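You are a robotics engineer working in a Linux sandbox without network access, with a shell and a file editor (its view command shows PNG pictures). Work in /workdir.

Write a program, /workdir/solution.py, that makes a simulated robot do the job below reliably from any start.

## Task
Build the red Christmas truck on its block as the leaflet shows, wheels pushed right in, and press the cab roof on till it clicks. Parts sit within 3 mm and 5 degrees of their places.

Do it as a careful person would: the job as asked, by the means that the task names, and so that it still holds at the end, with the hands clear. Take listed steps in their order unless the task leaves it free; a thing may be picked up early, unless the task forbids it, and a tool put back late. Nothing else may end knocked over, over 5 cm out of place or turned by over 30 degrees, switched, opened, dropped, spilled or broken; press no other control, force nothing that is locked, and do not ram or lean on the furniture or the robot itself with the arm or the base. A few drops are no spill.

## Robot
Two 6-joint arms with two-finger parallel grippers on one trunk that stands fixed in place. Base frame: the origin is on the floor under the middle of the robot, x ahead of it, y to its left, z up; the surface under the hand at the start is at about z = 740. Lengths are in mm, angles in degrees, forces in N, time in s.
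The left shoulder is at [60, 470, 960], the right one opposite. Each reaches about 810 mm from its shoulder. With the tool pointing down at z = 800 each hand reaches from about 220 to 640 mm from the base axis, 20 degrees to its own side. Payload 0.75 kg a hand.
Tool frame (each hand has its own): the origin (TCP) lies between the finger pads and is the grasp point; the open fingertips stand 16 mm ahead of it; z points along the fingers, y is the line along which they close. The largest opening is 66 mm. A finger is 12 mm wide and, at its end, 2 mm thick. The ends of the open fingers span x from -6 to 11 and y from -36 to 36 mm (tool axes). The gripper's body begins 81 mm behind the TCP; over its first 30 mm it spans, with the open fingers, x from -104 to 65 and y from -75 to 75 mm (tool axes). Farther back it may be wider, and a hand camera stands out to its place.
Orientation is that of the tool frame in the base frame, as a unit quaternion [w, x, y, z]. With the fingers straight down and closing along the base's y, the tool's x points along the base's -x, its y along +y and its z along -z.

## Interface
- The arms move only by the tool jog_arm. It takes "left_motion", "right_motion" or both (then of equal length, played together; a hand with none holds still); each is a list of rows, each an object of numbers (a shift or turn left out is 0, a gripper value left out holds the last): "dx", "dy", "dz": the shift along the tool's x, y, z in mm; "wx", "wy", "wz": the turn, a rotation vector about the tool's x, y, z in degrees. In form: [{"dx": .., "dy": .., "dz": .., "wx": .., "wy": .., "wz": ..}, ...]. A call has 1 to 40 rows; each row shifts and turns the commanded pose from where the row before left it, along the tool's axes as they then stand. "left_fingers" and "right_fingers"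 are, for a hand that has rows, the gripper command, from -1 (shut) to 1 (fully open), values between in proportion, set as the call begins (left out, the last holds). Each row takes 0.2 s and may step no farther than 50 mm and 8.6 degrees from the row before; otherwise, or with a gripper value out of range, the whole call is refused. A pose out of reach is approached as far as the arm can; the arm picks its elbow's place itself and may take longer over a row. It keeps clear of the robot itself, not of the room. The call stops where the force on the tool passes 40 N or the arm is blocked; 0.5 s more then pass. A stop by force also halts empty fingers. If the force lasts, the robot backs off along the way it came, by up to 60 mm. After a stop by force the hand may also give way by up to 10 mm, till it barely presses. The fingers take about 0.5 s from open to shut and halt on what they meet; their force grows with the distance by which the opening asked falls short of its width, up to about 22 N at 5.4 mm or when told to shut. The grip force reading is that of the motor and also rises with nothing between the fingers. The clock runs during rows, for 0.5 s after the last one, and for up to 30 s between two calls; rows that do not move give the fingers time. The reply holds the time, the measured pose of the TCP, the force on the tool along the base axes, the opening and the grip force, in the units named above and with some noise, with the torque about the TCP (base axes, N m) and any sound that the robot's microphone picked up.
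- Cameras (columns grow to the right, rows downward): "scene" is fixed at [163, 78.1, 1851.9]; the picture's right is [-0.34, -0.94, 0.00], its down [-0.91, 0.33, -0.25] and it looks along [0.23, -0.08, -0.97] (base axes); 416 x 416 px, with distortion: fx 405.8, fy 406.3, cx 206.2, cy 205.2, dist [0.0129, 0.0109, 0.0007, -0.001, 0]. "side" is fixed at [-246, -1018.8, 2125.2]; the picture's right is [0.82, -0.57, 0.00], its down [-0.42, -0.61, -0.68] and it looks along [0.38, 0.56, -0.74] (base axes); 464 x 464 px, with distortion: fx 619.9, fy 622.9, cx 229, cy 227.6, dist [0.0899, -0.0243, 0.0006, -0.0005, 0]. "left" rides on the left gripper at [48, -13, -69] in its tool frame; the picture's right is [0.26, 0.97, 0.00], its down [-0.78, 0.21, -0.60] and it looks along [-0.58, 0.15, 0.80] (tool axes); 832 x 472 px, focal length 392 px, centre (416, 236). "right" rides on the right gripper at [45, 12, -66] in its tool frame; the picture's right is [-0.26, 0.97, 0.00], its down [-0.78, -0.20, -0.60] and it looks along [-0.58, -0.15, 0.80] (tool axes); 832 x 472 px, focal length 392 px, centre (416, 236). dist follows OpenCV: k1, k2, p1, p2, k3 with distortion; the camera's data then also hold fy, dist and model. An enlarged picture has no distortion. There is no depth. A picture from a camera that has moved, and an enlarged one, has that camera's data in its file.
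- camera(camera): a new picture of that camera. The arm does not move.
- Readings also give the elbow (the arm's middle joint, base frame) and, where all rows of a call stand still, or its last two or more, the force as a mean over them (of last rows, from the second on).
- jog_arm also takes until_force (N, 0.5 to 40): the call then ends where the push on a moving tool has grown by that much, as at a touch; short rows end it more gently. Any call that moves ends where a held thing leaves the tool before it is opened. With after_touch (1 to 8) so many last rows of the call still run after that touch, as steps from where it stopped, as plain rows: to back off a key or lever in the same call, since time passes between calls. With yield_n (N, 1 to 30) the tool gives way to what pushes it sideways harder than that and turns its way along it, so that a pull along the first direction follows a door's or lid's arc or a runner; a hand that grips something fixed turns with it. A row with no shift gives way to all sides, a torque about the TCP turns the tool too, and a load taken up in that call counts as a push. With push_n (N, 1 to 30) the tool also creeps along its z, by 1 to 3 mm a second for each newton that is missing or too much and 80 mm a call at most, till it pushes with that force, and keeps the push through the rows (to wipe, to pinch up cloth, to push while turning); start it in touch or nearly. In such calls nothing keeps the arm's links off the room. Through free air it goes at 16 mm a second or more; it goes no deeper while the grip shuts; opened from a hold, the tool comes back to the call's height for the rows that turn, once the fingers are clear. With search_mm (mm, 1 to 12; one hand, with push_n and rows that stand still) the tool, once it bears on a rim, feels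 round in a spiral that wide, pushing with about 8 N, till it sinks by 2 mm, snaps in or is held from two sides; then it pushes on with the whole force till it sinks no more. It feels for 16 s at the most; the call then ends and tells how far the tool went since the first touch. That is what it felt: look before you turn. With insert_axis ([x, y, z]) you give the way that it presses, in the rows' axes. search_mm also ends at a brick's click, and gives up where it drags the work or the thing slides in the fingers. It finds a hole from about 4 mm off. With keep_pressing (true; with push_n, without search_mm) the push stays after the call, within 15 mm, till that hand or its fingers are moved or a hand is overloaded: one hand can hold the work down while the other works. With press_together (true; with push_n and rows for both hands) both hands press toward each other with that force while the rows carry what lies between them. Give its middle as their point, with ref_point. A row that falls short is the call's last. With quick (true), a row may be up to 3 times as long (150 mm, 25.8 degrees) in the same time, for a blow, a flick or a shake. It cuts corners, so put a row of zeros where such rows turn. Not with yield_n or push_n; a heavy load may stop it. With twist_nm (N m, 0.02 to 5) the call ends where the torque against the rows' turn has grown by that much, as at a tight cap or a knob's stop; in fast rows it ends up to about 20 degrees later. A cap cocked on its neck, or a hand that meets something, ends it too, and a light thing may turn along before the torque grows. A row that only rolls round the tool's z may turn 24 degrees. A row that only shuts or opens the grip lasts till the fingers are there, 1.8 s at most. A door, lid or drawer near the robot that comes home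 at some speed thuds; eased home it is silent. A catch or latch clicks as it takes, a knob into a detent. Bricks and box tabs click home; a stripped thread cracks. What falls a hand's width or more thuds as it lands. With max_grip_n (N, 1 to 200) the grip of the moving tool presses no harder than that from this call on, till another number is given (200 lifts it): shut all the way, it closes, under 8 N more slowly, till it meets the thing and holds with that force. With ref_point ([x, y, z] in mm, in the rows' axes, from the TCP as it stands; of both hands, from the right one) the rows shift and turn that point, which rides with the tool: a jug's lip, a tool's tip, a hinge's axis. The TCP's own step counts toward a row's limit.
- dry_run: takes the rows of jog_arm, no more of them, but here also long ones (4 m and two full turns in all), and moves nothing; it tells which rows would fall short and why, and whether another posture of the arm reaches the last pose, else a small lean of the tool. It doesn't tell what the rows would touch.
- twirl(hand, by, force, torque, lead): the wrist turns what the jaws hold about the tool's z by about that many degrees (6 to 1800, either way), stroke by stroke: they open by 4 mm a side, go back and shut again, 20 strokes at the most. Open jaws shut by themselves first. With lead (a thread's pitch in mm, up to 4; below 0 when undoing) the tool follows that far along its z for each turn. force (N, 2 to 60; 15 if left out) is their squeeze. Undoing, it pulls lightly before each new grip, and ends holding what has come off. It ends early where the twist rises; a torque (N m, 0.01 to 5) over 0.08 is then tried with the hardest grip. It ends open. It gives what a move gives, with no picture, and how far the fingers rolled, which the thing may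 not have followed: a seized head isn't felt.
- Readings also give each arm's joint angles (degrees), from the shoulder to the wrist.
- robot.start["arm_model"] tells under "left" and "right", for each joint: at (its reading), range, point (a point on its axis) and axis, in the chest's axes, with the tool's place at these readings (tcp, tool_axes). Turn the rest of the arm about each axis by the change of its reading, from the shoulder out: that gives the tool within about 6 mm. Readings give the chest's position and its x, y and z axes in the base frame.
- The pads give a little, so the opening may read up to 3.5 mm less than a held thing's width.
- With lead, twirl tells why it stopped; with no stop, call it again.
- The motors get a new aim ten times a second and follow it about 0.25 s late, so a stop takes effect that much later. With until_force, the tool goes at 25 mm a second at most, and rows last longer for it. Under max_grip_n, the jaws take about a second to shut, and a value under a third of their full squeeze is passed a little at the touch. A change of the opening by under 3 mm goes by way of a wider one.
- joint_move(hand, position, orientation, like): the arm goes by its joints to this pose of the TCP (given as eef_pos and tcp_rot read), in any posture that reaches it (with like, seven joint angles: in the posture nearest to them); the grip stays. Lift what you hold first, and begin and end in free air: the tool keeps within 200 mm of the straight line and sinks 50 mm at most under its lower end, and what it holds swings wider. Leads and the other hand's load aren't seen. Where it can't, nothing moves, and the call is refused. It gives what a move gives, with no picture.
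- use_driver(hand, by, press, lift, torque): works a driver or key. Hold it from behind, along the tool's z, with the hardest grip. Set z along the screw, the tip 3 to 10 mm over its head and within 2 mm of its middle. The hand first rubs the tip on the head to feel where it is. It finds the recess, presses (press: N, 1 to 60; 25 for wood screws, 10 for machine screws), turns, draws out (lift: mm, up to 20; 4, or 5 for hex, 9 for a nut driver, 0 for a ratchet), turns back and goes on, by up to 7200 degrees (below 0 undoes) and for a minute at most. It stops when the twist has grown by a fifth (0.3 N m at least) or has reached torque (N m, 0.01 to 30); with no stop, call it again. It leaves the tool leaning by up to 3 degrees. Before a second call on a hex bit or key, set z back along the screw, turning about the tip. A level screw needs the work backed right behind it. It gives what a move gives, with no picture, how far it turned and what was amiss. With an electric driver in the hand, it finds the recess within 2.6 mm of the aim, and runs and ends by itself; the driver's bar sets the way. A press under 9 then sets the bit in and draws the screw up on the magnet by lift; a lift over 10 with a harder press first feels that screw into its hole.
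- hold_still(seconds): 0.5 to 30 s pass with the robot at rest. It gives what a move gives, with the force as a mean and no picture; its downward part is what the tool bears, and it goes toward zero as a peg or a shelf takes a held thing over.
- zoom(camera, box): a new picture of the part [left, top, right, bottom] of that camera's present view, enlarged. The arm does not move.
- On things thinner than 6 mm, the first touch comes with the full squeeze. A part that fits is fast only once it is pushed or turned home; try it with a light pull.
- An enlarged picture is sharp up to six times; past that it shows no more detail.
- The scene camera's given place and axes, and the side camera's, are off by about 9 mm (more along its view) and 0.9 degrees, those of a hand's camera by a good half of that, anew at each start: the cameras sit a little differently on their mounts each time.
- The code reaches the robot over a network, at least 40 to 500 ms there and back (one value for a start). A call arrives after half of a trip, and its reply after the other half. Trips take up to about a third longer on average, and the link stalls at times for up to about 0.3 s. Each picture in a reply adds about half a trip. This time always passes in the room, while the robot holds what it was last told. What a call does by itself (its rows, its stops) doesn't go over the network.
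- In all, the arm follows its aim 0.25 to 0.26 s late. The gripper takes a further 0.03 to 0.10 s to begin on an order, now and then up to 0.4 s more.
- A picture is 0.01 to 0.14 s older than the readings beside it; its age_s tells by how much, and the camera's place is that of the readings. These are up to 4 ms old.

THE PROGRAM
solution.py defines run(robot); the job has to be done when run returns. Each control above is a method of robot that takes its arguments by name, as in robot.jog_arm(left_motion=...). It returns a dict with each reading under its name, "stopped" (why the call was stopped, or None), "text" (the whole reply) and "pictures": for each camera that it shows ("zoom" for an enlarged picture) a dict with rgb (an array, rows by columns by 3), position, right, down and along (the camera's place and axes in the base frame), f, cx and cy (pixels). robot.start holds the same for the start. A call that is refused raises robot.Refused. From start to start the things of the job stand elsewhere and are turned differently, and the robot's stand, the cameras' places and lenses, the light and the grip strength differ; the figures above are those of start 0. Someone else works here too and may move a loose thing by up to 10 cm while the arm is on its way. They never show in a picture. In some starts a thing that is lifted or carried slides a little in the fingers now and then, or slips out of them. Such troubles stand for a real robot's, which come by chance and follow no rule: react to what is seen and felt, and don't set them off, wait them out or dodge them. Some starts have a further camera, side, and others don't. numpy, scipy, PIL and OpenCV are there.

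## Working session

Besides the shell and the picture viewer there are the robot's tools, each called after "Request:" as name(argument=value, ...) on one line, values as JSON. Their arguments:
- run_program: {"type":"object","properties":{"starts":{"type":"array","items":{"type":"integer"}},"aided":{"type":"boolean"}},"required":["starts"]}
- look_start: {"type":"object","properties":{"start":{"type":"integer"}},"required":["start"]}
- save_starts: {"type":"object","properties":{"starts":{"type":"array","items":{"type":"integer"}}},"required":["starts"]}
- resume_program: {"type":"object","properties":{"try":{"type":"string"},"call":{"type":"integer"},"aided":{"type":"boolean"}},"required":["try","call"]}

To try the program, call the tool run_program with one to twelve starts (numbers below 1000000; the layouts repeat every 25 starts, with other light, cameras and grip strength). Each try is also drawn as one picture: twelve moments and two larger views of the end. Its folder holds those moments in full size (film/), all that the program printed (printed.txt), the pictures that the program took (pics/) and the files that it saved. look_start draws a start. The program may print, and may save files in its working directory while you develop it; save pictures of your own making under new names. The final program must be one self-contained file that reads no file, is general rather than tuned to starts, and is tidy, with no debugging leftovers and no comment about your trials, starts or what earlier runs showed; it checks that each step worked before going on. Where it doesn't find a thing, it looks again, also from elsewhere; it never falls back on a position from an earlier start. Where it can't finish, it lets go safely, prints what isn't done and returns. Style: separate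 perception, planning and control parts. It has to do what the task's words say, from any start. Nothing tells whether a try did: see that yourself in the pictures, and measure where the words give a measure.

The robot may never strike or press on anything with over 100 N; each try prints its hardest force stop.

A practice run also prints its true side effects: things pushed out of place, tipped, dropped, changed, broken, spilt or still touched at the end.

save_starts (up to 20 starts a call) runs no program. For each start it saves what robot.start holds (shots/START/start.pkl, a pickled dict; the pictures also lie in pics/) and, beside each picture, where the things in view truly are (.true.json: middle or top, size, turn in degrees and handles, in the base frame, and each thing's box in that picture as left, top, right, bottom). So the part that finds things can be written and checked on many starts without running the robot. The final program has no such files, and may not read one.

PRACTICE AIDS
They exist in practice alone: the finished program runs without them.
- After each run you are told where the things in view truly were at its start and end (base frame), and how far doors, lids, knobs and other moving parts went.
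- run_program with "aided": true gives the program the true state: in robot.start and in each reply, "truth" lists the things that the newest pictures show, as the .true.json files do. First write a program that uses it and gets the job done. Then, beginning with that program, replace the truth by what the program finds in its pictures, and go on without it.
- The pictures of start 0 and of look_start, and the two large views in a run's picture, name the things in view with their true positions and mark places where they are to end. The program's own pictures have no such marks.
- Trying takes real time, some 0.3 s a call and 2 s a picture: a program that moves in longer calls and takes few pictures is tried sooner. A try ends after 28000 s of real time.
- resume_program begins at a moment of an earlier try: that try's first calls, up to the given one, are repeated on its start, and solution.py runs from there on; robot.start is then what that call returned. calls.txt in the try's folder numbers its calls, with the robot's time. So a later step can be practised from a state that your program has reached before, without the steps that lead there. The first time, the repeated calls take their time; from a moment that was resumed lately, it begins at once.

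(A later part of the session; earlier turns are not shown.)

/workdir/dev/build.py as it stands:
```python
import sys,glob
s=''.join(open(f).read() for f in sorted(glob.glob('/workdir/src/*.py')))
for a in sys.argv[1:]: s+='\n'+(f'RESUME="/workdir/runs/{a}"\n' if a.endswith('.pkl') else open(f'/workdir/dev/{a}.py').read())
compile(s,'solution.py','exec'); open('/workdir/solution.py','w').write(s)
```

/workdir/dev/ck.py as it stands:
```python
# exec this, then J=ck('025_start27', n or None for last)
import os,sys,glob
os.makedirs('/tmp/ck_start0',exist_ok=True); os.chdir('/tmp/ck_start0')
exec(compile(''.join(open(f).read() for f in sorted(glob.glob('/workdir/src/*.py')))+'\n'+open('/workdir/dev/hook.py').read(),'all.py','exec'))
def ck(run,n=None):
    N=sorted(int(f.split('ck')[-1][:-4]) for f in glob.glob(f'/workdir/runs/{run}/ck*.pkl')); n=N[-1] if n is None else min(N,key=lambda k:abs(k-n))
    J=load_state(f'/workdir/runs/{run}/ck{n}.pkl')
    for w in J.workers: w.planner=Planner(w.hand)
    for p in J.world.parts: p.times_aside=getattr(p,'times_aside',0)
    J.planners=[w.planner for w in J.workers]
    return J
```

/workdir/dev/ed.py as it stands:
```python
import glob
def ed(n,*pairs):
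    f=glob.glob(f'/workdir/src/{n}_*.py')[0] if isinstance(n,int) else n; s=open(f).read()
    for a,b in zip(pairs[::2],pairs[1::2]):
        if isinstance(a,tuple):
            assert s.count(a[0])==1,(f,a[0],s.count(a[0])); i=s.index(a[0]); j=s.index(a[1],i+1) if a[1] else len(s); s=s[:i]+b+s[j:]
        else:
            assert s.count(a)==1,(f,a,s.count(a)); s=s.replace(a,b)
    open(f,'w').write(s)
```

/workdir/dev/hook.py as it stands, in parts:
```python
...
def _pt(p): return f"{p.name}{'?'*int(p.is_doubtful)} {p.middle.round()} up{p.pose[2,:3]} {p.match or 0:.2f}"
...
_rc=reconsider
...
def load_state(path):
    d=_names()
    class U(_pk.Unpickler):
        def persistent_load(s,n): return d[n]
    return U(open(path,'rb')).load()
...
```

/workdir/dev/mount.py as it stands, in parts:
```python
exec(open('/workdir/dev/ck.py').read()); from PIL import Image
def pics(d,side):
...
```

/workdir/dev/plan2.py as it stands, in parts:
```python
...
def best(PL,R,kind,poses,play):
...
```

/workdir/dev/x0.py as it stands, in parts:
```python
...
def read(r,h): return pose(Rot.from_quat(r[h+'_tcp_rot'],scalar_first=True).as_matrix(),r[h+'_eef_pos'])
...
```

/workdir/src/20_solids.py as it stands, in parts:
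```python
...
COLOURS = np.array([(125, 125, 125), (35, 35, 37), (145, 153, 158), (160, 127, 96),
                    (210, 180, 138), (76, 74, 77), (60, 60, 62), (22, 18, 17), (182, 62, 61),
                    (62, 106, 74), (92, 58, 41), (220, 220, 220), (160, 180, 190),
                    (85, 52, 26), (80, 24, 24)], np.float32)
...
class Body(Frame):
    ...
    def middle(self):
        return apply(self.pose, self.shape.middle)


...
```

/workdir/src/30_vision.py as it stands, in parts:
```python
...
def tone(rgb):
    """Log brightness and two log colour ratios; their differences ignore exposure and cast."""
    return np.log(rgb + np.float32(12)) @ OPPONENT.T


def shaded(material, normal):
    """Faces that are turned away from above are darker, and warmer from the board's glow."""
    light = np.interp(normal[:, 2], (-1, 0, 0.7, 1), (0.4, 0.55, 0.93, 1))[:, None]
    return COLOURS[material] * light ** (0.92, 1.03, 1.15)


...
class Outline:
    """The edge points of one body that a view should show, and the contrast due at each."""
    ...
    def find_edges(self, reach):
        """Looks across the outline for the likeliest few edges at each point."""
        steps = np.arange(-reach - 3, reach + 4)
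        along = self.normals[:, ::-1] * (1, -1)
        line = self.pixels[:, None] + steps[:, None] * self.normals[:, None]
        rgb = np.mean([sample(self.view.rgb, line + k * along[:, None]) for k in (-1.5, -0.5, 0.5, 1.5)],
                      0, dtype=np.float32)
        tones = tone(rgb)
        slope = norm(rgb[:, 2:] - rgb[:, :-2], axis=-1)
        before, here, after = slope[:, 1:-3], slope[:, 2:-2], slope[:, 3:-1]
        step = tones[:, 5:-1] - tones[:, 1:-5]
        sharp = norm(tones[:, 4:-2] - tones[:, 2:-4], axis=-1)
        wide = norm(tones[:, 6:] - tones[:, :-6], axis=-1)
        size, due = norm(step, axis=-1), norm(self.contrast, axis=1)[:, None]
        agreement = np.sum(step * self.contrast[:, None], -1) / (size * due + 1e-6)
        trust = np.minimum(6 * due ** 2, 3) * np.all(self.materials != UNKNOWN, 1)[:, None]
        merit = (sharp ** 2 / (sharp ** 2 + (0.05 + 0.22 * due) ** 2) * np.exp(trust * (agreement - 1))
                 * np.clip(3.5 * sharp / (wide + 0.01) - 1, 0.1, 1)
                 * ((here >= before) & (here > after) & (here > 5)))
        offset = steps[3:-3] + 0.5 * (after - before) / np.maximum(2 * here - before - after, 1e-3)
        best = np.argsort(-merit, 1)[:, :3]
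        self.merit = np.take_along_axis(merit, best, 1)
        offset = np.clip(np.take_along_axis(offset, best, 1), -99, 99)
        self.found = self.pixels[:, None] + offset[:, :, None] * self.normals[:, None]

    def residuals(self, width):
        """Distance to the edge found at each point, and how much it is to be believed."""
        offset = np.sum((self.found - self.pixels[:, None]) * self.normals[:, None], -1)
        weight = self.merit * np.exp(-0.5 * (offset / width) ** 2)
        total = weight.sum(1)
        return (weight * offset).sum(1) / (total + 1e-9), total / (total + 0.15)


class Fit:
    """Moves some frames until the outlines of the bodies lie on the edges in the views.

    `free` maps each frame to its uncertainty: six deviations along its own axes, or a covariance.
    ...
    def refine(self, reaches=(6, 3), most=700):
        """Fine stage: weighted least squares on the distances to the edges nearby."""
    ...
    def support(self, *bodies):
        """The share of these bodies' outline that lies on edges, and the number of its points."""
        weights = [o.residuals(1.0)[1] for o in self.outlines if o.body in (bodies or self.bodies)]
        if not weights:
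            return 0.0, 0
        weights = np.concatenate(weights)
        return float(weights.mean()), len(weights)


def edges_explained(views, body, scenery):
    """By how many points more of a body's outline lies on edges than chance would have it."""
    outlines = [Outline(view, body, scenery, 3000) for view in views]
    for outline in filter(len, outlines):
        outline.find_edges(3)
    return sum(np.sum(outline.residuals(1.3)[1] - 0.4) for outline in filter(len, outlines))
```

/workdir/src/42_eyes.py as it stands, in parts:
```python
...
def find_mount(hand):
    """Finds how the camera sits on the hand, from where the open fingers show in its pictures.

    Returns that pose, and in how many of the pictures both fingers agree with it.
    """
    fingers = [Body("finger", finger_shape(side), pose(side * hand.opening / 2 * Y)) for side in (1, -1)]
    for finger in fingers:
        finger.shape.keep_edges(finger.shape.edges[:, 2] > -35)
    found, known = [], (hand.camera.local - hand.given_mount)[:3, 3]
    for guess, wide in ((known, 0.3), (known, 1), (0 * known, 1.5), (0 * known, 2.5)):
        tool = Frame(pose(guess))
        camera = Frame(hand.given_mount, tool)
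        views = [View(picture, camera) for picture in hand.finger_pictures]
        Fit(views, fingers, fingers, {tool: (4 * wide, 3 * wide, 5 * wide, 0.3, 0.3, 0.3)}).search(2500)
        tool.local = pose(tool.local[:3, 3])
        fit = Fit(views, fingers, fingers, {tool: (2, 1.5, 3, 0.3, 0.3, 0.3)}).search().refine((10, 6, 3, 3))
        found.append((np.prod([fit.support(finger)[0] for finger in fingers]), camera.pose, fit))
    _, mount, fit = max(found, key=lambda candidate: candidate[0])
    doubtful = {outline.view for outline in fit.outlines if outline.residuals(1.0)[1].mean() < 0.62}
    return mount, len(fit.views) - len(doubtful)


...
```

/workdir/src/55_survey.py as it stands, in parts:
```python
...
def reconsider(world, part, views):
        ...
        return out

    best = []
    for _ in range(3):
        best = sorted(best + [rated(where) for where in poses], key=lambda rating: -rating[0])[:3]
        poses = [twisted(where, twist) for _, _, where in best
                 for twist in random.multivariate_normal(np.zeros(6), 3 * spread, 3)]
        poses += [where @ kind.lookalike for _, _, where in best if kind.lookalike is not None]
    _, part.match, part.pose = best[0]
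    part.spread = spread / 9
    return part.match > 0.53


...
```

```bash
cd /workdir && ls runs/*/in*.pkl | awk -F/ '{print $2}' | uniq -c | tr '\n' ' '; grep -n "COLOURS" -A8 src/20_solids.py | head -30; grep -n "\.sides" src/*.py; grep -h INSPECT runs/02[89]*/log.txt runs/030*/log.txt $(ls runs/031*/log.txt | grep -v start46) | sed -E 's/ +/ /g' | cut -c1-150 | head -60; df -h /workdir | tail -1
```

```text
      6 027_start54       1 027_start66      15 027_start70       3 027_start72       2 028_start57       4 029_start50       1 029_start63       3 029_start68       3 029_start77       4 029_start95       2 029_start97       2 030_start34       5 030_start39       4 030_start42      13 030_start44       4 030_start49       2 030_start88       3 031_start30       3 031_start36       3 031_start40      61 031_start46       3 031_start48       2 031_start58 9:COLOURS = np.array([(125, 125, 125), (35, 35, 37), (145, 153, 158), (160, 127, 96),
10-                    (210, 180, 138), (76, 74, 77), (60, 60, 62), (22, 18, 17), (182, 62, 61),
11-                    (62, 106, 74), (92, 58, 41), (220, 220, 220), (160, 180, 190),
12-                    (85, 52, 26), (80, 24, 24)], np.float32)
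13-EDGE_STEP = 2.0
14-
15-
16-class Solid:
17-    """A convex piece: the hull of some corners. A mark is a thin one, painted on a face."""
src/30_vision.py:92:        self.sides = [tone(shaded(material[k], normal[k])) for k in (1, 2)]
src/30_vision.py:93:        self.contrast = self.sides[1] - self.sides[0]
src/30_vision.py:101:        self.sides = [side[shown] for side in self.sides]
1453.5 INSPECT L96 3s stake rail [101. 194. 26.] up[ 0. -0. 1.] 0.78 -> stake rail [101. 194. 40.] up[ 0. -0. -1.] 0.65
1471.6 INSPECT L100 4s stake rail [ 258. -301. 13.] up[-0. 0. 1.] 0.77 -> stake rail [ 258. -302. 13.] up[-0. 0. 1.] 0.71
1017.6 INSPECT L105 3s tree [174. 385. 9.] up[-0.5 0.9 -0.1] 0.69 -> tree [174. 385. 9.] up[-1. -0.1 -0.1] 0.69
1035.0 INSPECT L109 3s tree [ 272. -290. 8.] up[ 0.2 -1. -0.1] 0.80 -> tree [ 272. -290. 8.] up[-1. -0. -0.1] 0.79
1257.4 INSPECT L139 4s stake rail [ 162. -185. 22.] up[ 0. -0. 1.] 0.67 -> stake rail [ 162. -185. 22.] up[-0. 0. 1.] 0.67
1277.7 INSPECT L143 3s stake rail [197. 149. 13.] up[-0. 0. 1.] 0.69 -> stake rail [197. 149. 13.] up[-0. 0. 1.] 0.68
 192.1 INSPECT L19 3s wheel [10. 80. 18.] up[-0. 1. 0.] 0.67 -> wheel [10. 80. 17.] up[-0. 1. -0.] 0.71
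 644.1 INSPECT L83 4s bed side [197. -28. -6.] up[-0.1 1. -0. ] 0.74 -> bed side [198. -30. 6.] up[ 0. -1. 0.] 0.81
1105.9 INSPECT L142 4s stake rail [ 211. -313. 13.] up[ 0. -0. 1.] 0.77 -> stake rail [ 211. -313. 13.] up[ 0. -0. 1.] 0.72
1123.1 INSPECT L146 4s stake rail [143. 122. 22.] up[ 0. -0. 1.] 0.69 -> stake rail [143. 122. 22.] up[-0. 0. 1.] 0.69
 960.5 INSPECT L115 3s tree [ 273. -153. 18.] up[ 0.3 -0.9 0.4] 0.71 -> tree [ 273. -153. 18.] up[-0.9 0.1 0.4] 0.72
1201.8 INSPECT L147 3s stake rail [119. 155. 22.] up[ 0. -0. 1.] 0.67 -> stake rail [119. 155. 22.] up[-0. 0. 1.] 0.66
1218.5 INSPECT L151 4s stake rail [ 153. -329. -3.] up[-0. -1. -0.] 0.67 -> stake rail [ 153. -329. -3.] up[-0. -1. -0.] 0.65
 637.0 INSPECT L74 4s roof [-157. -203. 8.] up[ 0. -0. 1.] 0.83 -> roof [-157. -203. 7.] up[ 0. -0. 1.] 0.82
1114.8 INSPECT L131 3s tree [ 323. -292. 8.] up[-0.9 0.3 -0.1] 0.82 -> tree [ 323. -293. 8.] up[ 0.2 -1. -0.1] 0.79
1336.2 INSPECT L161 3s stake rail [ 5. 179. 22.] up[-0. -0. 1.] 0.63 -> stake rail [ 5. 179. 21.] up[-0. -0. 1.] 0.62
1354.9 INSPECT L165 3s stake rail [ 57. -218. 37.] up[-0. 0. -1.] 0.60 -> stake rail [ 57. -218. 22.] up[-0. -0. 1.] 0.68
1071.5 INSPECT L116 4s stake rail [ 93. -323. 13.] up[-0. -0. 1.] 0.26 -> stake rail [ 89. -324. 3.] up[ 0.1 -1. -0. ] 0.68
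1090.2 INSPECT L120 3s stake rail [174. 36. 22.] up[0. 0. 1.] 0.67 -> stake rail [175. 35. 21.] up[0. 0. 1.] 0.68
1340.7 INSPECT L162 3s stake rail [ 101. -194. 26.] up[ 0. -0. 1.] 0.76 -> stake rail [ 101. -194. 26.] up[ 0. -0. 1.] 0.69
1358.7 INSPECT L166 4s stake rail [ -3. 163. 22.] up[-0. 0. 1.] 0.74 -> stake rail [ -3. 164. 22.] up[-0. 0. 1.] 0.72
 521.8 INSPECT L63 4s roof [-135. -240. 8.] up[ 0. -0. 1.] 0.74 -> roof [-135. -240. 7.] up[ 0. -0. 1.] 0.77
1061.5 INSPECT L133 4s stake rail [100. 195. 26.] up[ 0. -0. 1.] 0.74 -> stake rail [100. 195. 26.] up[ 0. -0. 1.] 0.69
1079.4 INSPECT L137 4s stake rail [ 183. -154. 4.] up[-0. 1. -0.3] 0.73 -> stake rail [ 183. -154. 4.] up[ 0. -1. -0.3] 0.73
1262.9 INSPECT L164 4s stake rail [-133. -238. 6.] up[-0. 1. -0.] 0.69 -> stake rail [-132. -237. 5.] up[-0. 1. -0.] 0.73
1314.9 INSPECT L175 4s stake rail [-128. -234. 6.] up[-0. 1. -0.] 0.69 -> stake rail [-127. -234. 5.] up[-0. 1. -0.] 0.70
1190.9 INSPECT L134 3s tree [ 194. -409. 8.] up[-0.6 -0.8 -0.1] 0.79 -> tree [ 193. -409. 9.] up[ 1. 0. -0.1] 0.77
1410.5 INSPECT L163 3s stake rail [ 171. -153. 7.] up[0. 1. 0.1] 0.44 -> stake rail [ 187. -151. 1.] up[ 0. -0.9 0.4] 0.78
1421.0 INSPECT L167 3s stake rail [ 173. -157. 22.] up[-0. 0. 1.] 0.12 -> stake rail [ 171. -152. 6.] up[0. 0.2 1. ] 0.49
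1595.6 INSPECT L190 3s stake rail [109. 248. 22.] up[-0. -0.2 1. ] 0.53 -> stake rail [105. 246. 22.] up[-0. -0. 1.] 0.75
1180.4 INSPECT L127 3s tailgate [ 45. 260. 24.] up[-0. -0. 1.] 0.76 -> tailgate [ 45. 260. 24.] up[-0. -0. 1.] 0.76
1206.3 INSPECT L132 3s tailgate [ 45. 260. 24.] up[-0. -0. 1.] 0.76 -> tailgate [ 45. 260. 24.] up[0. 0. 1.] 0.75
1231.9 INSPECT L137 3s tailgate [ 45. 260. 24.] up[0. 0. 1.] 0.76 -> tailgate [ 45. 260. 24.] up[0. 0. 1.] 0.75
1258.1 INSPECT L142 4s tailgate [ 45. 260. 24.] up[0. 0. 1.] 0.76 -> tailgate [ 44. 260. 25.] up[-0. -0. 1.] 0.73
1284.4 INSPECT L147 3s tailgate [ 45. 260. 24.] up[-0. -0. 1.] 0.77 -> tailgate [ 45. 260. 24.] up[0. 0. 1.] 0.75
1310.5 INSPECT L152 3s tailgate [ 45. 260. 24.] up[0. 0. 1.] 0.76 -> tailgate [ 44. 260. 25.] up[0. 0. 1.] 0.75
1337.0 INSPECT L157 3s tailgate [ 45. 260. 24.] up[0. 0. 1.] 0.76 -> tailgate [ 45. 260. 25.] up[-0. -0. 1.] 0.75
1363.8 INSPECT L162 4s tailgate [ 45. 260. 24.] up[-0. -0. 1.] 0.76 -> tailgate [ 45. 259. 23.] up[0. 0. 1.] 0.76
1391.6 INSPECT L167 4s tailgate [ 45. 260. 24.] up[0. 0. 1.] 0.76 -> tailgate [ 44. 260. 25.] up[-0. -0. 1.] 0.74
1419.0 INSPECT L172 3s tailgate [ 45. 260. 24.] up[-0. -0. 1.] 0.77 -> tailgate [ 45. 260. 24.] up[-0. 0. 1.] 0.75
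1445.8 INSPECT L177 3s tailgate [ 45. 260. 24.] up[-0. -0. 1.] 0.77 -> tailgate [ 45. 260. 25.] up[-0. -0. 1.] 0.75
1472.3 INSPECT L182 4s tailgate [ 45. 260. 24.] up[-0. -0. 1.] 0.77 -> tailgate [ 45. 260. 25.] up[-0. -0. 1.] 0.74
1499.7 INSPECT L187 4s tailgate [ 45. 260. 24.] up[-0. -0. 1.] 0.76 -> tailgate [ 44. 260. 25.] up[0. 0. 1.] 0.73
 998.9 INSPECT L98 5s bed side [ 72. -88. -1.] up[0. 1. 0.] 0.76 -> bed side [ 73. -89. 14.] up[ 0. -1. 0.] 0.81
1463.7 INSPECT L148 3s stake rail [ 54. -263. 22.] up[-0. -0. 1.] 0.68 -> stake rail [ 54. -263. 22.] up[ 0. -0. 1.] 0.66
1484.1 INSPECT L152 5s stake rail [237. 319. -3.] up[0. 1. 0.1] 0.70 -> stake rail [237. 319. -3.] up[-0. 1. 0.1] 0.70
1671.0 INSPECT L172 4s stake rail [-114. -229. 6.] up[ 0. -1. -0.] 0.72 -> stake rail [-114. -229. 6.] up[-0. 1. -0.] 0.75
1304.2 INSPECT L136 4s stake rail [ 140. -163. 12.] up[-0.2 0.9 0.4] 0.53 -> stake rail [ 147. -174. 17.] up[ 0.2 1. -0.1] 0.73
1324.4 INSPECT L140 4s stake rail [ 10. 176. 22.] up[-0. 0. 1.] 0.73 -> stake rail [ 11. 175. 21.] up[-0. -0. 1.] 0.70
1162.6 INSPECT L132 3s stake rail [100. 195. 26.] up[0. 0. 1.] 0.69 -> stake rail [100. 195. 26.] up[-0. 0. 1.] 0.68
1181.1 INSPECT L136 3s stake rail [ 68. -225. 26.] up[-0.1 -0.1 1. ] 0.26 -> stake rail [ 68. -214. 20.] up[-0. -0.3 1. ] 0.42
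1311.2 INSPECT L153 3s stake rail [ 55. -209. 22.] up[-0. -0. 1.] 0.68 -> stake rail [ 55. -209. 22.] up[-0. -0. 1.] 0.66
 185.4 INSPECT L20 3s wheel [-47. -79. 18.] up[-0. 1. -0.] 0.73 -> wheel [-47. -79. 18.] up[ 0. 1. -0.] 0.78
1488.9 INSPECT L169 4s stake rail [ 99. 155. 23.] up[ 0.1 -0.1 1. ] 0.25 -> stake rail [ 95. 159. 6.] up[ 0. 1. -0.] 0.75
1509.6 INSPECT L173 3s stake rail [ 58. -122. 23.] up[ 0. -0. 1.] 0.43 -> stake rail [ 38. -130. 22.] up[0. 0. 1.] 0.72
 658.1 INSPECT L67 4s roof [-133. -201. 8.] up[ 0. -0. 1.] 0.82 -> roof [-132. -201. 7.] up[0. 0. 1.] 0.81
1395.0 INSPECT L152 4s stake rail [126. 261. 22.] up[-0. 0. 1.] 0.68 -> stake rail [126. 261. 22.] up[-0. 0. 1.] 0.67
1414.6 INSPECT L156 4s stake rail [ 104. -144. 22.] up[0. 0. 1.] 0.70 -> stake rail [ 104. -144. 22.] up[0. 0. 1.] 0.71
 913.7 INSPECT L104 3s tree [ 141. -300. 50.] up[-0. -0. 1.] 0.74 -> tree [ 141. -300. 50.] up[-0. 0. 1.] 0.74
1149.3 INSPECT L136 2s stake rail [100. 195. 26.] up[ 0. -0. 1.] 0.76 -> stake rail [100. 195. 26.] up[0. 0. 1.] 0.72
/dev/vda        252G   12G   70G  15% /
```

```bash
cd /workdir && sed -n 1,9p src/20_solids.py && cat > /tmp/e.py <<'EOF'
exec(open('/workdir/dev/ed.py').read())
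ed(30,
'''        self.sides = [tone(shaded(material[k], normal[k])) for k in (1, 2)]
        self.contrast = self.sides[1] - self.sides[0]
''','''        self.contrast = tone(shaded(material[2], normal[2])) - tone(shaded(material[1], normal[1]))
''',
'''        self.sides = [side[shown] for side in self.sides]
''','',
'''        tones = tone(rgb)
        slope =''','''        self.is_washed_out = ((COLOURS[self.materials].min((1, 2)) > 90)
                              & (rgb[:, np.abs(steps) <= 2].min((1, 2)) > 235))
        tones = tone(rgb)
        slope =''',
'''        return (weight * offset).sum(1) / (total + 1e-9), total / (total + 0.15)
''','''        return (weight * offset).sum(1) / (total + 1e-9), total / (total + 0.15)

    def agreement(self, width=1.0):
        """How well each point lies on an edge. Pale edges lost in overexposure don't count."""
        return self.residuals(width)[1][~self.is_washed_out]
''',
'''        weights = [o.residuals(1.0)[1] for o in self.outlines if o.body in (bodies or self.bodies)]
        if not weights:
            return 0.0, 0
        weights = np.concatenate(weights)
        return float(weights.mean()), len(weights)
''','''        weights = np.concatenate([[], *(o.agreement() for o in self.outlines if o.body in (bodies or self.bodies))])
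        return weights.sum() / max(len(weights), 1), len(weights)
''',
'''np.sum(outline.residuals(1.3)[1] - 0.4)''','''np.sum(outline.agreement(1.3) - 0.4)''',
'''if outline.residuals(1.0)[1].mean() < 0.62}''','''if outline.agreement().mean() < 0.62}''')
EOF
python /tmp/e.py
cat > dev/in2.py <<'EOF'
exec(open('/workdir/dev/ck.py').read())
for r in sys.argv[1:]:
  for d in sorted(glob.glob('/workdir/runs/'+r)):
    F=sorted(glob.glob(d+'/in*.pkl'),key=lambda f:int(f.split('/in')[-1][:-4]))[:22]
    for f in F:
        W,p,V=load_state(f); a=_pt(p); ok=_rc(W,p,V)
        fit=Fit(V,[p],W.things,{p:(.01,)*6}).refine((3,),most=250); w=np.concatenate([[0]]+[o.residuals(1.0)[1] for o in fit.outlines])
        print(d[-11:],f.split('/')[-1],p.name,p.middle.round(),f'old {w.mean():.2f} new {p.match:.2f} n {len(w)} {fit.support()[1]} ex {edges_explained(V,p,W.things):.0f}')
EOF
python dev/in2.py 031_start46 '030_start4[249]' 030_start39
```

```text
# ======================================================================================
# Shapes
# ======================================================================================

(UNKNOWN, ROBOT, TABLE, BOARD, WOOD, SLATE, TYRE, HOLE, RED, GREEN, BARK, WHITE, GLASS,
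 SHADE, DARK_RED) = range(15)
COLOURS = np.array([(125, 125, 125), (35, 35, 37), (145, 153, 158), (160, 127, 96),
031_start46 in148.pkl stake rail [133. 269.  21.] old 0.46 new 0.50 n 371 370 ex 85
031_start46 in152.pkl stake rail [ 195. -318.   13.] old 0.70 new 0.71 n 364 363 ex 255
031_start46 in167.pkl stake rail [133. 269.  21.] old 0.44 new 0.47 n 375 374 ex 81
031_start46 in174.pkl stake rail [-125.   11.   44.] old 0.18 new 0.21 n 211 210 ex -62
031_start46 in182.pkl stake rail [  37. -366.   -0.] old 0.41 new 0.41 n 253 252 ex 14
031_start46 in188.pkl stake rail [133. 269.  21.] old 0.43 new 0.47 n 374 373 ex 62
031_start46 in195.pkl stake rail [-127.   26.   38.] old 0.22 new 0.22 n 280 279 ex -54
031_start46 in200.pkl stake rail [ 85. 291.  29.] old 0.18 new 0.20 n 309 308 ex -68
031_start46 in206.pkl stake rail [341.  47.  21.] old 0.33 new 0.38 n 6 5 ex 1
031_start46 in211.pkl stake rail [  35. -334.   33.] old 0.28 new 0.29 n 291 290 ex -31
031_start46 in217.pkl stake rail [133. 269.  21.] old 0.43 new 0.47 n 371 370 ex 68
031_start46 in224.pkl stake rail [-134.    5.   36.] old 0.26 new 0.26 n 304 303 ex -43
031_start46 in229.pkl stake rail [ 98. 290.  35.] old 0.24 new 0.25 n 289 288 ex -52
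031_start46 in235.pkl stake rail [330.  49.  26.] old 0.27 new 0.29 n 62 61 ex -10
031_start46 in240.pkl stake rail [  38. -340.    2.] old 0.39 new 0.43 n 216 215 ex 22
031_start46 in245.pkl stake rail [  77. -332.   46.] old 0.24 new 0.26 n 293 292 ex -55
031_start46 in250.pkl stake rail [133. 269.  21.] old 0.42 new 0.47 n 374 373 ex 63
031_start46 in261.pkl stake rail [  37. -364.   -3.] old 0.35 new 0.37 n 247 246 ex 9
031_start46 in267.pkl stake rail [133. 269.  21.] old 0.43 new 0.47 n 369 368 ex 59
031_start46 in274.pkl stake rail [-114.   28.   53.] old 0.19 new 0.18 n 268 267 ex -68
031_start46 in279.pkl stake rail [ 92. 296.  34.] old 0.19 new 0.20 n 282 281 ex -80
031_start46 in285.pkl stake rail [369.  31.  17.] old 0.00 new 0.00 n 1 0 ex 0
030_start42 in132.pkl tree [ 193. -409.    9.] old 0.77 new 0.77 n 355 354 ex 140
030_start42 in161.pkl stake rail [ 187. -151.    1.] old 0.77 new 0.78 n 194 193 ex 139
030_start42 in165.pkl stake rail [ 171. -152.    6.] old 0.50 new 0.49 n 357 356 ex 91
030_start42 in188.pkl stake rail [105. 246.  22.] old 0.74 new 0.75 n 353 352 ex 220
030_start44 in125.pkl tailgate [ 45. 260.  24.] old 0.75 new 0.76 n 218 217 ex 78
030_start44 in130.pkl tailgate [ 45. 260.  24.] old 0.72 new 0.75 n 220 219 ex 74
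030_start44 in135.pkl tailgate [ 45. 260.  24.] old 0.75 new 0.75 n 220 219 ex 79
030_start44 in140.pkl tailgate [ 44. 260.  25.] old 0.72 new 0.73 n 220 219 ex 75
030_start44 in145.pkl tailgate [ 45. 260.  24.] old 0.75 new 0.75 n 220 219 ex 78
030_start44 in150.pkl tailgate [ 44. 260.  25.] old 0.74 new 0.75 n 218 217 ex 77
030_start44 in155.pkl tailgate [ 45. 260.  25.] old 0.76 new 0.75 n 220 219 ex 80
030_start44 in160.pkl tailgate [ 45. 259.  23.] old 0.72 new 0.76 n 220 219 ex 76
030_start44 in165.pkl tailgate [ 44. 260.  25.] old 0.72 new 0.74 n 220 219 ex 75
030_start44 in170.pkl tailgate [ 45. 260.  24.] old 0.75 new 0.75 n 219 218 ex 78
030_start44 in175.pkl tailgate [ 45. 260.  25.] old 0.76 new 0.75 n 218 217 ex 79
030_start44 in180.pkl tailgate [ 45. 260.  25.] old 0.74 new 0.74 n 222 221 ex 78
030_start44 in185.pkl tailgate [ 44. 260.  25.] old 0.74 new 0.73 n 221 220 ex 78
030_start49 in96.pkl bed side [ 73. -89.  14.] old 0.77 new 0.81 n 438 437 ex 262
030_start49 in146.pkl stake rail [  54. -263.   22.] old 0.66 new 0.66 n 387 386 ex 229
030_start49 in150.pkl stake rail [237. 319.  -3.] old 0.67 new 0.70 n 418 417 ex 275
030_start49 in170.pkl stake rail [-114. -229.    6.] old 0.74 new 0.75 n 409 408 ex 315
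030_start39 in61.pkl roof [-135. -240.    7.] old 0.78 new 0.77 n 291 290 ex 115
030_start39 in131.pkl stake rail [100. 195.  26.] old 0.70 new 0.69 n 360 359 ex 233
030_start39 in135.pkl stake rail [ 183. -154.    4.] old 0.73 new 0.73 n 395 394 ex 271
030_start39 in162.pkl stake rail [-132. -237.    5.] old 0.72 new 0.73 n 416 415 ex 300
030_start39 in173.pkl stake rail [-127. -234.    5.] old 0.66 new 0.70 n 411 410 ex 239Traceback (most recent call last):
  File "/tmp/e.py", line 2, in <module>
    ed(30,
    ~~^^^^
    '''        self.sides = [tone(shaded(material[k], normal[k])) for k in (1, 2)]
    ^^^^^^^^^^^^^^^^^^^^^^^^^^^^^^^^^^^^^^^^^^^^^^^^^^^^^^^^^^^^^^^^^^^^^^^^^^^^^^
    ...<25 lines>...
    '''np.sum(outline.residuals(1.3)[1] - 0.4)''','''np.sum(outline.agreement(1.3) - 0.4)''',
    ^^^^^^^^^^^^^^^^^^^^^^^^^^^^^^^^^^^^^^^^^^^^^^^^^^^^^^^^^^^^^^^^^^^^^^^^^^^^^^^^^^^^^^^^^
    '''if outline.residuals(1.0)[1].mean() < 0.62}''','''if outline.agreement().mean() < 0.62}''')
    ^^^^^^^^^^^^^^^^^^^^^^^^^^^^^^^^^^^^^^^^^^^^^^^^^^^^^^^^^^^^^^^^^^^^^^^^^^^^^^^^^^^^^^^^^^^^^^
  File "<string>", line 8, in ed
AssertionError: ('/workdir/src/30_vision.py', 'if outline.residuals(1.0)[1].mean() < 0.62}', 0)
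```

```bash
cd /workdir && python - <<'EOF'
s=open('/tmp/e.py').read()
s=s.replace(""",
'''if outline.residuals(1.0)[1].mean() < 0.62}''','''if outline.agreement().mean() < 0.62}''')""",")")
exec(s)
EOF
grep -n "washed" src/*.py | wc -l; python dev/in2.py 031_start46 '030_start42' | cut -c12-
```

```text
2
 in148.pkl stake rail [133. 269.  21.] old 0.46 new 0.60 n 371 304 ex 128
 in152.pkl stake rail [ 195. -318.   13.] old 0.70 new 0.71 n 364 363 ex 255
 in167.pkl stake rail [131. 268.  21.] old 0.48 new 0.57 n 363 300 ex 130
 in174.pkl stake rail [-125.   11.   44.] old 0.18 new 0.21 n 211 206 ex -61
 in182.pkl stake rail [  37. -366.   -0.] old 0.41 new 0.41 n 253 252 ex 14
 in188.pkl stake rail [133. 269.  21.] old 0.43 new 0.59 n 374 301 ex 118
 in195.pkl stake rail [-127.   26.   38.] old 0.22 new 0.22 n 280 279 ex -54
 in200.pkl stake rail [ 94. 289.  45.] old 0.19 new 0.36 n 368 204 ex 4
 in206.pkl stake rail [337.  49.  28.] old 0.27 new 0.40 n 68 45 ex 4
 in211.pkl stake rail [  35. -334.   33.] old 0.28 new 0.29 n 291 290 ex -31
 in217.pkl stake rail [133. 269.  21.] old 0.42 new 0.57 n 371 298 ex 116
 in224.pkl stake rail [-134.    5.   36.] old 0.26 new 0.26 n 304 303 ex -43
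 in229.pkl stake rail [ 86. 307.  38.] old 0.17 new 0.37 n 383 194 ex 0
 in235.pkl stake rail [334.  48.  29.] old 0.25 new 0.39 n 98 52 ex 8
 in240.pkl stake rail [  38. -340.    2.] old 0.39 new 0.43 n 216 215 ex 22
 in245.pkl stake rail [  77. -332.   46.] old 0.24 new 0.26 n 293 292 ex -55
 in250.pkl stake rail [133. 269.  21.] old 0.42 new 0.58 n 374 301 ex 115
 in261.pkl stake rail [  37. -364.   -3.] old 0.35 new 0.37 n 247 246 ex 9
 in267.pkl stake rail [133. 269.  21.] old 0.43 new 0.57 n 369 292 ex 115
 in274.pkl stake rail [-114.   28.   53.] old 0.19 new 0.18 n 268 267 ex -68
 in279.pkl stake rail [100. 292.  35.] old 0.23 new 0.33 n 333 235 ex -18
 in285.pkl stake rail [342.  42.  34.] old 0.35 new 0.45 n 180 140 ex 12
 in132.pkl tree [ 193. -409.    9.] old 0.77 new 0.77 n 355 354 ex 140
 in161.pkl stake rail [ 187. -151.    1.] old 0.77 new 0.78 n 194 193 ex 139
 in165.pkl stake rail [ 171. -152.    6.] old 0.50 new 0.49 n 357 356 ex 91
 in188.pkl stake rail [105. 246.  22.] old 0.74 new 0.75 n 353 352 ex 220
```

```bash
cd /workdir && python - <<'EOF'
exec(open('/workdir/dev/ed.py').read())
ed(55,'''    _, part.match, part.pose = best[0]
    part.spread = spread / 9
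    return part.match > 0.53
''','''    score, part.match, part.pose = best[0]
    part.spread = spread / 9
    return score > (15 if part.match > 0.53 else 60)
''')
EOF
cat > /tmp/t.py <<'EOF'
exec(open('/workdir/dev/ck.py').read())
for d in ['029_start50','031_start30','031_start40','031_start48','031_start58']:
    for f in sorted(glob.glob('/workdir/runs/'+d+'/in*.pkl')):
        try: W,p,V=load_state(f)
        except Exception as e: print(f,e); continue
        if p.name=='stake rail': continue
        ok=_rc(W,p,V); print(d,p.name,ok,round(p.match,2),round(edges_explained(V,p,W.things)))
EOF
python /tmp/t.py; python dev/build.py hook
```

```text
029_start50 tree True 0.69 120
029_start50 tree True 0.79 205
031_start40 roof True 0.81 97
031_start48 tree True 0.74 112
```

Request:
run_program(starts=[121,110,112,119,104,106])

```text
start 121: the program ran to its end; ended at 1732 s after 728 calls; force stops 0; side effects: none; picture: runs/032_start121/film.png
truly, at the start (base frame, mm): truck wheel middle [340.0, 74.0, 771.0], turned -180.0 degrees; truck wheel middle [420.0, 74.0, 771.0], turned -180.0 degrees; bed side middle [550.0, 80.0, 766.0], turned -180.0 degrees; stake rail middle [606.0, 222.0, 771.0], turned -49.0 degrees; little fir tree middle [449.0, 129.0, 799.0], turned -81.0 degrees; truck wheel middle [340.0, -174.0, 771.0], turned 0.0 degrees; truck wheel middle [486.0, -184.0, 771.0], turned 143.0 degrees; bed side middle [602.0, -188.0, 766.0], turned -153.0 degrees; stake rail middle [620.0, -367.0, 762.0], turned -169.0 degrees; little fir tree middle [605.0, -315.0, 801.0], turned 0.0 degrees; truck hood middle [340.0, 229.0, 768.0], turned -23.0 degrees; truck cab middle [470.0, -302.0, 789.0], turned -42.0 degrees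; radiator grille middle [450.0, 195.0, 773.0], turned 0.0 degrees; tailgate middle [520.0, 210.0, 773.0], turned 0.0 degrees; cab roof middle [331.0, -300.0, 756.0], turned 124.0 degrees; truck chassis middle [472.0, -50.0, 781.0], turned 0.0 degrees
truly, at the end (base frame, mm): truck wheel middle [537.0, -11.0, 775.0], turned 180.0 degrees; truck wheel middle [384.0, -10.0, 775.0], turned 180.0 degrees; bed side middle [537.0, -7.0, 802.0], turned 180.0 degrees; stake rail middle [537.0, -15.0, 827.0], turned -1.0 degrees; little fir tree middle [563.0, -50.0, 826.0], turned -165.0 degrees; truck wheel middle [383.0, -88.0, 775.0], turned -1.0 degrees; truck wheel middle [537.0, -89.0, 775.0], turned -1.0 degrees; bed side middle [537.0, -93.0, 802.0], turned -1.0 degrees; stake rail middle [537.0, -85.0, 827.0], turned 179.0 degrees; little fir tree middle [511.0, -50.0, 826.0], turned -121.0 degrees; truck hood middle [384.0, -49.0, 804.0], turned 179.0 degrees; truck cab middle [448.0, -50.0, 825.0], turned 0.0 degrees; radiator grille middle [344.0, -49.0, 797.0], turned 0.0 degrees; tailgate middle [587.0, -51.0, 797.0], turned 0.0 degrees; cab roof middle [448.0, -50.0, 864.0], turned 0.0 degrees; red napkin middle [426.0, 425.0, 756.0], its own corners [[405.0, 524.0, 741.0], [333.0, 417.0, 745.0], [394.0, 330.0, 769.0], [527.0, 463.0, 741.0]], 35% lying open
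The truck is built.

start 110: the program ran to its end; ended at 1682 s after 742 calls; force stops 0; side effects: none; picture: runs/032_start110/film.png
truly, at the start (base frame, mm): truck wheel middle [340.0, 74.0, 771.0], turned 180.0 degrees; truck wheel middle [471.0, 67.0, 771.0], turned -104.0 degrees; bed side middle [606.0, 53.0, 766.0], turned 168.0 degrees; stake rail middle [609.0, 111.0, 771.0], turned -174.0 degrees; little fir tree middle [662.0, 248.0, 790.0], turned 150.0 degrees; truck wheel middle [340.0, -174.0, 771.0], turned 0.0 degrees; truck wheel middle [420.0, -174.0, 771.0], turned 0.0 degrees; bed side middle [536.0, -164.0, 766.0], turned -27.0 degrees; stake rail middle [372.0, -371.0, 762.0], turned -177.0 degrees; little fir tree middle [636.0, -197.0, 799.0], turned -81.0 degrees; truck hood middle [361.0, 236.0, 768.0], turned 139.0 degrees; truck cab middle [448.0, -271.0, 789.0], turned 88.0 degrees; radiator grille middle [450.0, 195.0, 773.0], turned 0.0 degrees; tailgate middle [520.0, 210.0, 773.0], turned 0.0 degrees; cab roof middle [320.0, -271.0, 756.0], turned -12.0 degrees; truck chassis middle [472.0, -50.0, 781.0], turned 0.0 degrees
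truly, at the end (base frame, mm): truck wheel middle [388.0, -11.0, 775.0], turned -180.0 degrees; truck wheel middle [542.0, -7.0, 775.0], turned -178.0 degrees; bed side middle [542.0, -3.0, 802.0], turned -179.0 degrees; stake rail middle [543.0, -81.0, 827.0], turned -179.0 degrees; little fir tree middle [517.0, -47.0, 826.0], turned 101.0 degrees; truck wheel middle [544.0, -84.0, 775.0], turned 1.0 degrees; truck wheel middle [390.0, -89.0, 775.0], turned 2.0 degrees; bed side middle [544.0, -89.0, 802.0], turned 1.0 degrees; stake rail middle [542.0, -11.0, 827.0], turned 1.0 degrees; little fir tree middle [569.0, -46.0, 826.0], turned 131.0 degrees; truck hood middle [389.0, -50.0, 804.0], turned 2.0 degrees; truck cab middle [454.0, -48.0, 825.0], turned -179.0 degrees; radiator grille middle [349.0, -51.0, 797.0], turned 1.0 degrees; tailgate middle [593.0, -45.0, 797.0], turned 1.0 degrees; cab roof middle [454.0, -48.0, 864.0], turned -179.0 degrees; red napkin middle [426.0, 425.0, 756.0], its own corners [[405.0, 524.0, 741.0], [333.0, 417.0, 745.0], [394.0, 330.0, 769.0], [527.0, 463.0, 741.0]], 35% lying open
At the right stake rail: the left arm was stopped: stopped in row 9 (left hand): the held thing left the tool; the commanded pose is now the measured one.
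At the right stake rail: the fingers missed the stake rail.
At the right stake rail: the stake rail lies otherwise than it seemed.
The truck is built.

start 112: the program ran to its end; ended at 1624 s after 727 calls; force stops 0; side effects: none; picture: runs/032_start112/film.png
truly, at the start (base frame, mm): truck wheel middle [268.0, 175.0, 771.0], turned -15.0 degrees; truck wheel middle [431.0, 178.0, 771.0], turned 20.0 degrees; bed side middle [521.0, 166.0, 766.0], turned -124.0 degrees; stake rail middle [606.0, 100.0, 762.0], turned -91.0 degrees; little fir tree middle [520.0, 346.0, 799.0], turned -83.0 degrees; truck wheel middle [238.0, -70.0, 762.0], turned -82.0 degrees; truck wheel middle [370.0, -74.0, 771.0], turned 0.0 degrees; bed side middle [474.0, -70.0, 766.0], turned 137.0 degrees; stake rail middle [578.0, -70.0, 771.0], turned 99.0 degrees; little fir tree middle [556.0, -247.0, 799.0], turned -10.0 degrees; truck hood middle [318.0, 302.0, 768.0], turned -44.0 degrees; truck cab middle [431.0, -233.0, 789.0], turned -55.0 degrees; radiator grille middle [400.0, 295.0, 773.0], turned 0.0 degrees; tailgate middle [470.0, 310.0, 773.0], turned 0.0 degrees; cab roof middle [290.0, -190.0, 756.0], turned 0.0 degrees; truck chassis middle [422.0, 50.0, 781.0], turned 0.0 degrees
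truly, at the end (base frame, mm): truck wheel middle [344.0, 89.0, 775.0], turned 179.0 degrees; truck wheel middle [499.0, 87.0, 775.0], turned 179.0 degrees; bed side middle [498.0, 91.0, 802.0], turned 180.0 degrees; stake rail middle [498.0, 83.0, 827.0], turned 0.0 degrees; little fir tree middle [472.0, 48.0, 826.0], turned -128.0 degrees; truck wheel middle [498.0, 10.0, 775.0], turned -1.0 degrees; truck wheel middle [344.0, 11.0, 775.0], turned 0.0 degrees; bed side middle [497.0, 6.0, 802.0], turned -1.0 degrees; stake rail middle [497.0, 14.0, 827.0], turned -1.0 degrees; little fir tree middle [524.0, 48.0, 826.0], turned 69.0 degrees; truck hood middle [344.0, 50.0, 804.0], turned -1.0 degrees; truck cab middle [409.0, 49.0, 825.0], turned 179.0 degrees; radiator grille middle [304.0, 50.0, 797.0], turned -1.0 degrees; tailgate middle [548.0, 48.0, 797.0], turned 0.0 degrees; cab roof middle [409.0, 49.0, 864.0], turned 179.0 degrees; cross panel middle [397.0, -765.0, 804.0], turned -90.0 degrees
At the right stake rail: the fingers met something on the way to the stake rail.
The truck is built.

start 119: the program ran to its end; ended at 1710 s after 766 calls; force stops 0; side effects: none; picture: runs/032_start119/film.png
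truly, at the start (base frame, mm): truck wheel middle [390.0, 124.0, 771.0], turned 180.0 degrees; truck wheel middle [454.0, 114.0, 771.0], turned 45.0 degrees; bed side middle [586.0, 146.0, 766.0], turned 0.0 degrees; stake rail middle [625.0, 195.0, 775.0], turned 0.0 degrees; little fir tree middle [712.0, 273.0, 790.0], turned 72.0 degrees; truck wheel middle [390.0, -124.0, 771.0], turned 0.0 degrees; truck wheel middle [498.0, -146.0, 771.0], turned -14.0 degrees; bed side middle [637.0, -141.0, 766.0], turned 157.0 degrees; stake rail middle [740.0, -317.0, 753.0], turned 136.0 degrees; little fir tree middle [618.0, -294.0, 799.0], turned 47.0 degrees; truck hood middle [410.0, 236.0, 768.0], turned 0.0 degrees; truck cab middle [508.0, -283.0, 789.0], turned 147.0 degrees; radiator grille middle [500.0, 245.0, 773.0], turned 0.0 degrees; tailgate middle [570.0, 260.0, 773.0], turned 0.0 degrees; cab roof middle [377.0, -209.0, 756.0], turned 20.0 degrees; truck chassis middle [522.0, 0.0, 781.0], turned 0.0 degrees
truly, at the end (base frame, mm): truck wheel middle [593.0, 42.0, 775.0], turned -177.0 degrees; truck wheel middle [440.0, 35.0, 775.0], turned -177.0 degrees; bed side middle [593.0, 46.0, 802.0], turned -177.0 degrees; stake rail middle [593.0, 38.0, 827.0], turned 3.0 degrees; little fir tree middle [569.0, 2.0, 826.0], turned -6.0 degrees; truck wheel middle [597.0, -35.0, 775.0], turned 2.0 degrees; truck wheel middle [443.0, -42.0, 775.0], turned 2.0 degrees; bed side middle [597.0, -39.0, 802.0], turned 2.0 degrees; stake rail middle [596.0, -31.0, 827.0], turned -177.0 degrees; little fir tree middle [621.0, 5.0, 826.0], turned -3.0 degrees; truck hood middle [441.0, -3.0, 804.0], turned 2.0 degrees; truck cab middle [506.0, -1.0, 825.0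], turned -177.0 degrees; radiator grille middle [401.0, -5.0, 797.0], turned 2.0 degrees; tailgate middle [645.0, 6.0, 797.0], turned 3.0 degrees; cab roof middle [506.0, -1.0, 864.0], turned 2.0 degrees; red napkin middle [476.0, 475.0, 756.0], its own corners [[455.0, 574.0, 741.0], [383.0, 467.0, 745.0], [444.0, 380.0, 769.0], [577.0, 513.0, 741.0]], 35% lying open
The truck is built.

start 104: the program ran to its end; ended at 1984 s after 932 calls; force stops 0; side effects: none; picture: runs/032_start104/film.png
truly, at the start (base frame, mm): truck wheel middle [390.0, 124.0, 771.0], turned 180.0 degrees; truck wheel middle [468.0, 108.0, 771.0], turned -172.0 degrees; bed side middle [574.0, 160.0, 766.0], turned 159.0 degrees; stake rail middle [578.0, 81.0, 771.0], turned -173.0 degrees; little fir tree middle [716.0, 299.0, 790.0], turned 60.0 degrees; truck wheel middle [347.0, -131.0, 762.0], turned -98.0 degrees; truck wheel middle [522.0, -195.0, 771.0], turned -85.0 degrees; bed side middle [464.0, -265.0, 766.0], turned 82.0 degrees; stake rail middle [539.0, -136.0, 771.0], turned 168.0 degrees; little fir tree middle [758.0, -251.0, 760.0], turned 80.0 degrees; truck hood middle [399.0, 247.0, 768.0], turned -61.0 degrees; truck cab middle [552.0, -264.0, 789.0], turned 88.0 degrees; radiator grille middle [500.0, 245.0, 773.0], turned 0.0 degrees; tailgate middle [570.0, 260.0, 773.0], turned 0.0 degrees; cab roof middle [375.0, -257.0, 756.0], turned -100.0 degrees; truck chassis middle [522.0, 0.0, 781.0], turned 0.0 degrees
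truly, at the end (base frame, mm): truck wheel middle [593.0, 37.0, 775.0], turned 177.0 degrees; truck wheel middle [439.0, 44.0, 775.0], turned 178.0 degrees; bed side middle [593.0, 41.0, 802.0], turned 178.0 degrees; stake rail middle [404.0, -201.0, 755.0], turned 135.0 degrees; little fir tree middle [809.0, 182.0, 757.0], turned 108.0 degrees; truck wheel middle [589.0, -41.0, 775.0], turned -3.0 degrees; truck wheel middle [436.0, -34.0, 775.0], turned -2.0 degrees; bed side middle [589.0, -45.0, 802.0], turned -3.0 degrees; stake rail middle [533.0, -135.0, 771.0], turned 168.0 degrees; little fir tree middle [617.0, -3.0, 826.0], turned 86.0 degrees; truck hood middle [437.0, 5.0, 804.0], turned -3.0 degrees; truck cab middle [502.0, 2.0, 825.0], turned 178.0 degrees; radiator grille middle [397.0, 6.0, 797.0], turned -2.0 degrees; tailgate middle [641.0, -4.0, 797.0], turned -2.0 degrees; cab roof middle [502.0, 2.0, 864.0], turned -2.0 degrees; cross panel middle [497.0, -815.0, 804.0], turned -90.0 degrees
At the rear tree: the left arm was stopped: stopped in row 9 (left hand): the held thing left the tool; the commanded pose is now the measured one.
At the front tree: no tree can be brought to its place.
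At the front tree: no tree can be brought to its place.
At the front tree: no tree can be brought to its place.
At the front tree: no tree can be brought to its place.
At the front tree: no tree can be brought to its place.
At the front tree: no tree can be brought to its place.
At the front tree: no tree can be brought to its place.
At the front tree: no tree can be brought to its place.
At the front tree: no tree can be brought to its place.
At the front tree: no tree can be brought to its place.
At the front tree: no tree can be brought to its place.
At the front tree: no tree can be brought to its place.
At the front tree: no tree can be brought to its place.
At the front tree: no tree can be brought to its place.
Not done: front tree, left stake rail, right stake rail.

start 106: the program ran to its end; ended at 1490 s after 677 calls; force stops 0; side effects: none; picture: runs/032_start106/film.png
truly, at the start (base frame, mm): truck wheel middle [340.0, 124.0, 771.0], turned 180.0 degrees; truck wheel middle [421.0, 76.0, 771.0], turned -172.0 degrees; bed side middle [608.0, 85.0, 766.0], turned -2.0 degrees; stake rail middle [575.0, 195.0, 775.0], turned 0.0 degrees; little fir tree middle [451.0, 164.0, 799.0], turned 51.0 degrees; truck wheel middle [340.0, -124.0, 771.0], turned 0.0 degrees; truck wheel middle [420.0, -124.0, 771.0], turned 0.0 degrees; bed side middle [550.0, -130.0, 766.0], turned 0.0 degrees; stake rail middle [637.0, -325.0, 762.0], turned 12.0 degrees; little fir tree middle [676.0, -260.0, 790.0], turned -123.0 degrees; truck hood middle [371.0, 271.0, 768.0], turned 31.0 degrees; truck cab middle [475.0, -265.0, 789.0], turned -13.0 degrees; radiator grille middle [450.0, 245.0, 773.0], turned 0.0 degrees; tailgate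 middle [520.0, 260.0, 773.0], turned 0.0 degrees; cab roof middle [322.0, -244.0, 756.0], turned 25.0 degrees; truck chassis middle [472.0, 0.0, 781.0], turned 0.0 degrees
truly, at the end (base frame, mm): truck wheel middle [543.0, 37.0, 775.0], turned 179.0 degrees; truck wheel middle [389.0, 41.0, 775.0], turned 178.0 degrees; bed side middle [543.0, 42.0, 802.0], turned 179.0 degrees; stake rail middle [543.0, 34.0, 827.0], turned -1.0 degrees; little fir tree middle [569.0, -1.0, 826.0], turned -173.0 degrees; truck wheel middle [542.0, -40.0, 775.0], turned -1.0 degrees; truck wheel middle [388.0, -37.0, 775.0], turned -1.0 degrees; bed side middle [542.0, -44.0, 802.0], turned -1.0 degrees; stake rail middle [542.0, -36.0, 827.0], turned -2.0 degrees; little fir tree middle [517.0, 0.0, 826.0], turned -17.0 degrees; truck hood middle [389.0, 2.0, 804.0], turned -1.0 degrees; truck cab middle [453.0, 0.0, 825.0], turned -1.0 degrees; radiator grille middle [349.0, 2.0, 797.0], turned -1.0 degrees; tailgate middle [593.0, -2.0, 797.0], turned -1.0 degrees; cab roof middle [453.0, 0.0, 864.0], turned 179.0 degrees; cross panel middle [447.0, -815.0, 804.0], turned -90.0 degrees
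The truck is built.
```

```bash
cd /workdir && grep -nE "tree" runs/032_start104/log.txt | sed -E 's/ +/ /g' | cut -c1-200 | head -24
```

```text
312:1267.3 INSPECT L145 3s tree [ 329. -253. 12.] up[-1. 0. 0.1] 0.79 -> tree [ 329. -254. 12.] up[-0.9 0.5 0.1] 0.79
313:1267.3 == rear tree 0.6s tree [289. 298. 41.] cost 4 l w25 tilt40 gaze10 skew30 spare23 at[ 2. -3. 70.] short0/0
321:1305.2 SURVEY L148 3s lost ['stake rail [-120. -195. 40.] up[-0. 0.2 1. ] 0.19'] new ['tree? [379. 181. 10.] up[ 0.4 -0.9 -0.1] 0.71', 'stake rail? [-125. -213. 6.] up[ 0. -1. -0.] 0.66'] lacks []
324:1325.8 INSPECT L152 3s tree [380. 181. 9.] up[ 0.3 -0.9 -0.1] 0.68 -> tree [380. 181. 9.] up[-0. -1. -0.1] 0.60
325:1325.8 == rear tree 0.6s tree [ 328. -252. 12.] cost 28 r w33 tilt33 gaze9 skew0 spare31 at[-4. 0. 53.]
334:1372.4 == rear tree 0.1s tree [ -6. -241. 17.] cost 7 r w25 tilt60 gaze25 skew15 spare21 at[ 1. 4. 72.] short0/0
364:1489.8 misfit check rear tree [0.6 0.5 0.2]
366:1489.8 == front tree 0.4s None
367:1489.8 MISHAP no tree can be brought to its place
373:1514.3 INSPECT L177 3s tree [380. 181. 9.] up[-0. -1. -0.1] 0.68 -> tree [381. 181. 8.] up[-0.1 -1. -0.1] 0.60
374:1514.3 == front tree 0.4s None
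375:1514.3 MISHAP no tree can be brought to its place
381:1546.5 INSPECT L182 3s tree [381. 181. 9.] up[-0.1 -1. -0.1] 0.69 -> tree [380. 181. 8.] up[-0. -1. -0.1] 0.61
382:1546.5 == front tree 0.4s None
383:1546.5 MISHAP no tree can be brought to its place
389:1578.6 INSPECT L187 3s tree [380. 182. 9.] up[-0. -1. -0.1] 0.68 -> tree [380. 182. 8.] up[-0.1 -1. -0.1] 0.61
390:1578.6 == front tree 0.4s None
391:1578.6 MISHAP no tree can be brought to its place
397:1610.8 INSPECT L192 2s tree [380. 181. 8.] up[-0.1 -1. -0.1] 0.57 -> tree [381. 181. 8.] up[ 0.3 -0.9 -0.1] 0.55
398:1610.8 == front tree 0.3s None
399:1610.8 MISHAP no tree can be brought to its place
405:1639.6 INSPECT L197 3s tree [380. 182. 9.] up[ 0.3 -0.9 -0.1] 0.67 -> tree [380. 181. 8.] up[ 0.5 -0.9 -0.1] 0.61
406:1639.6 == front tree 0.4s None
407:1639.6 MISHAP no tree can be brought to its place
```

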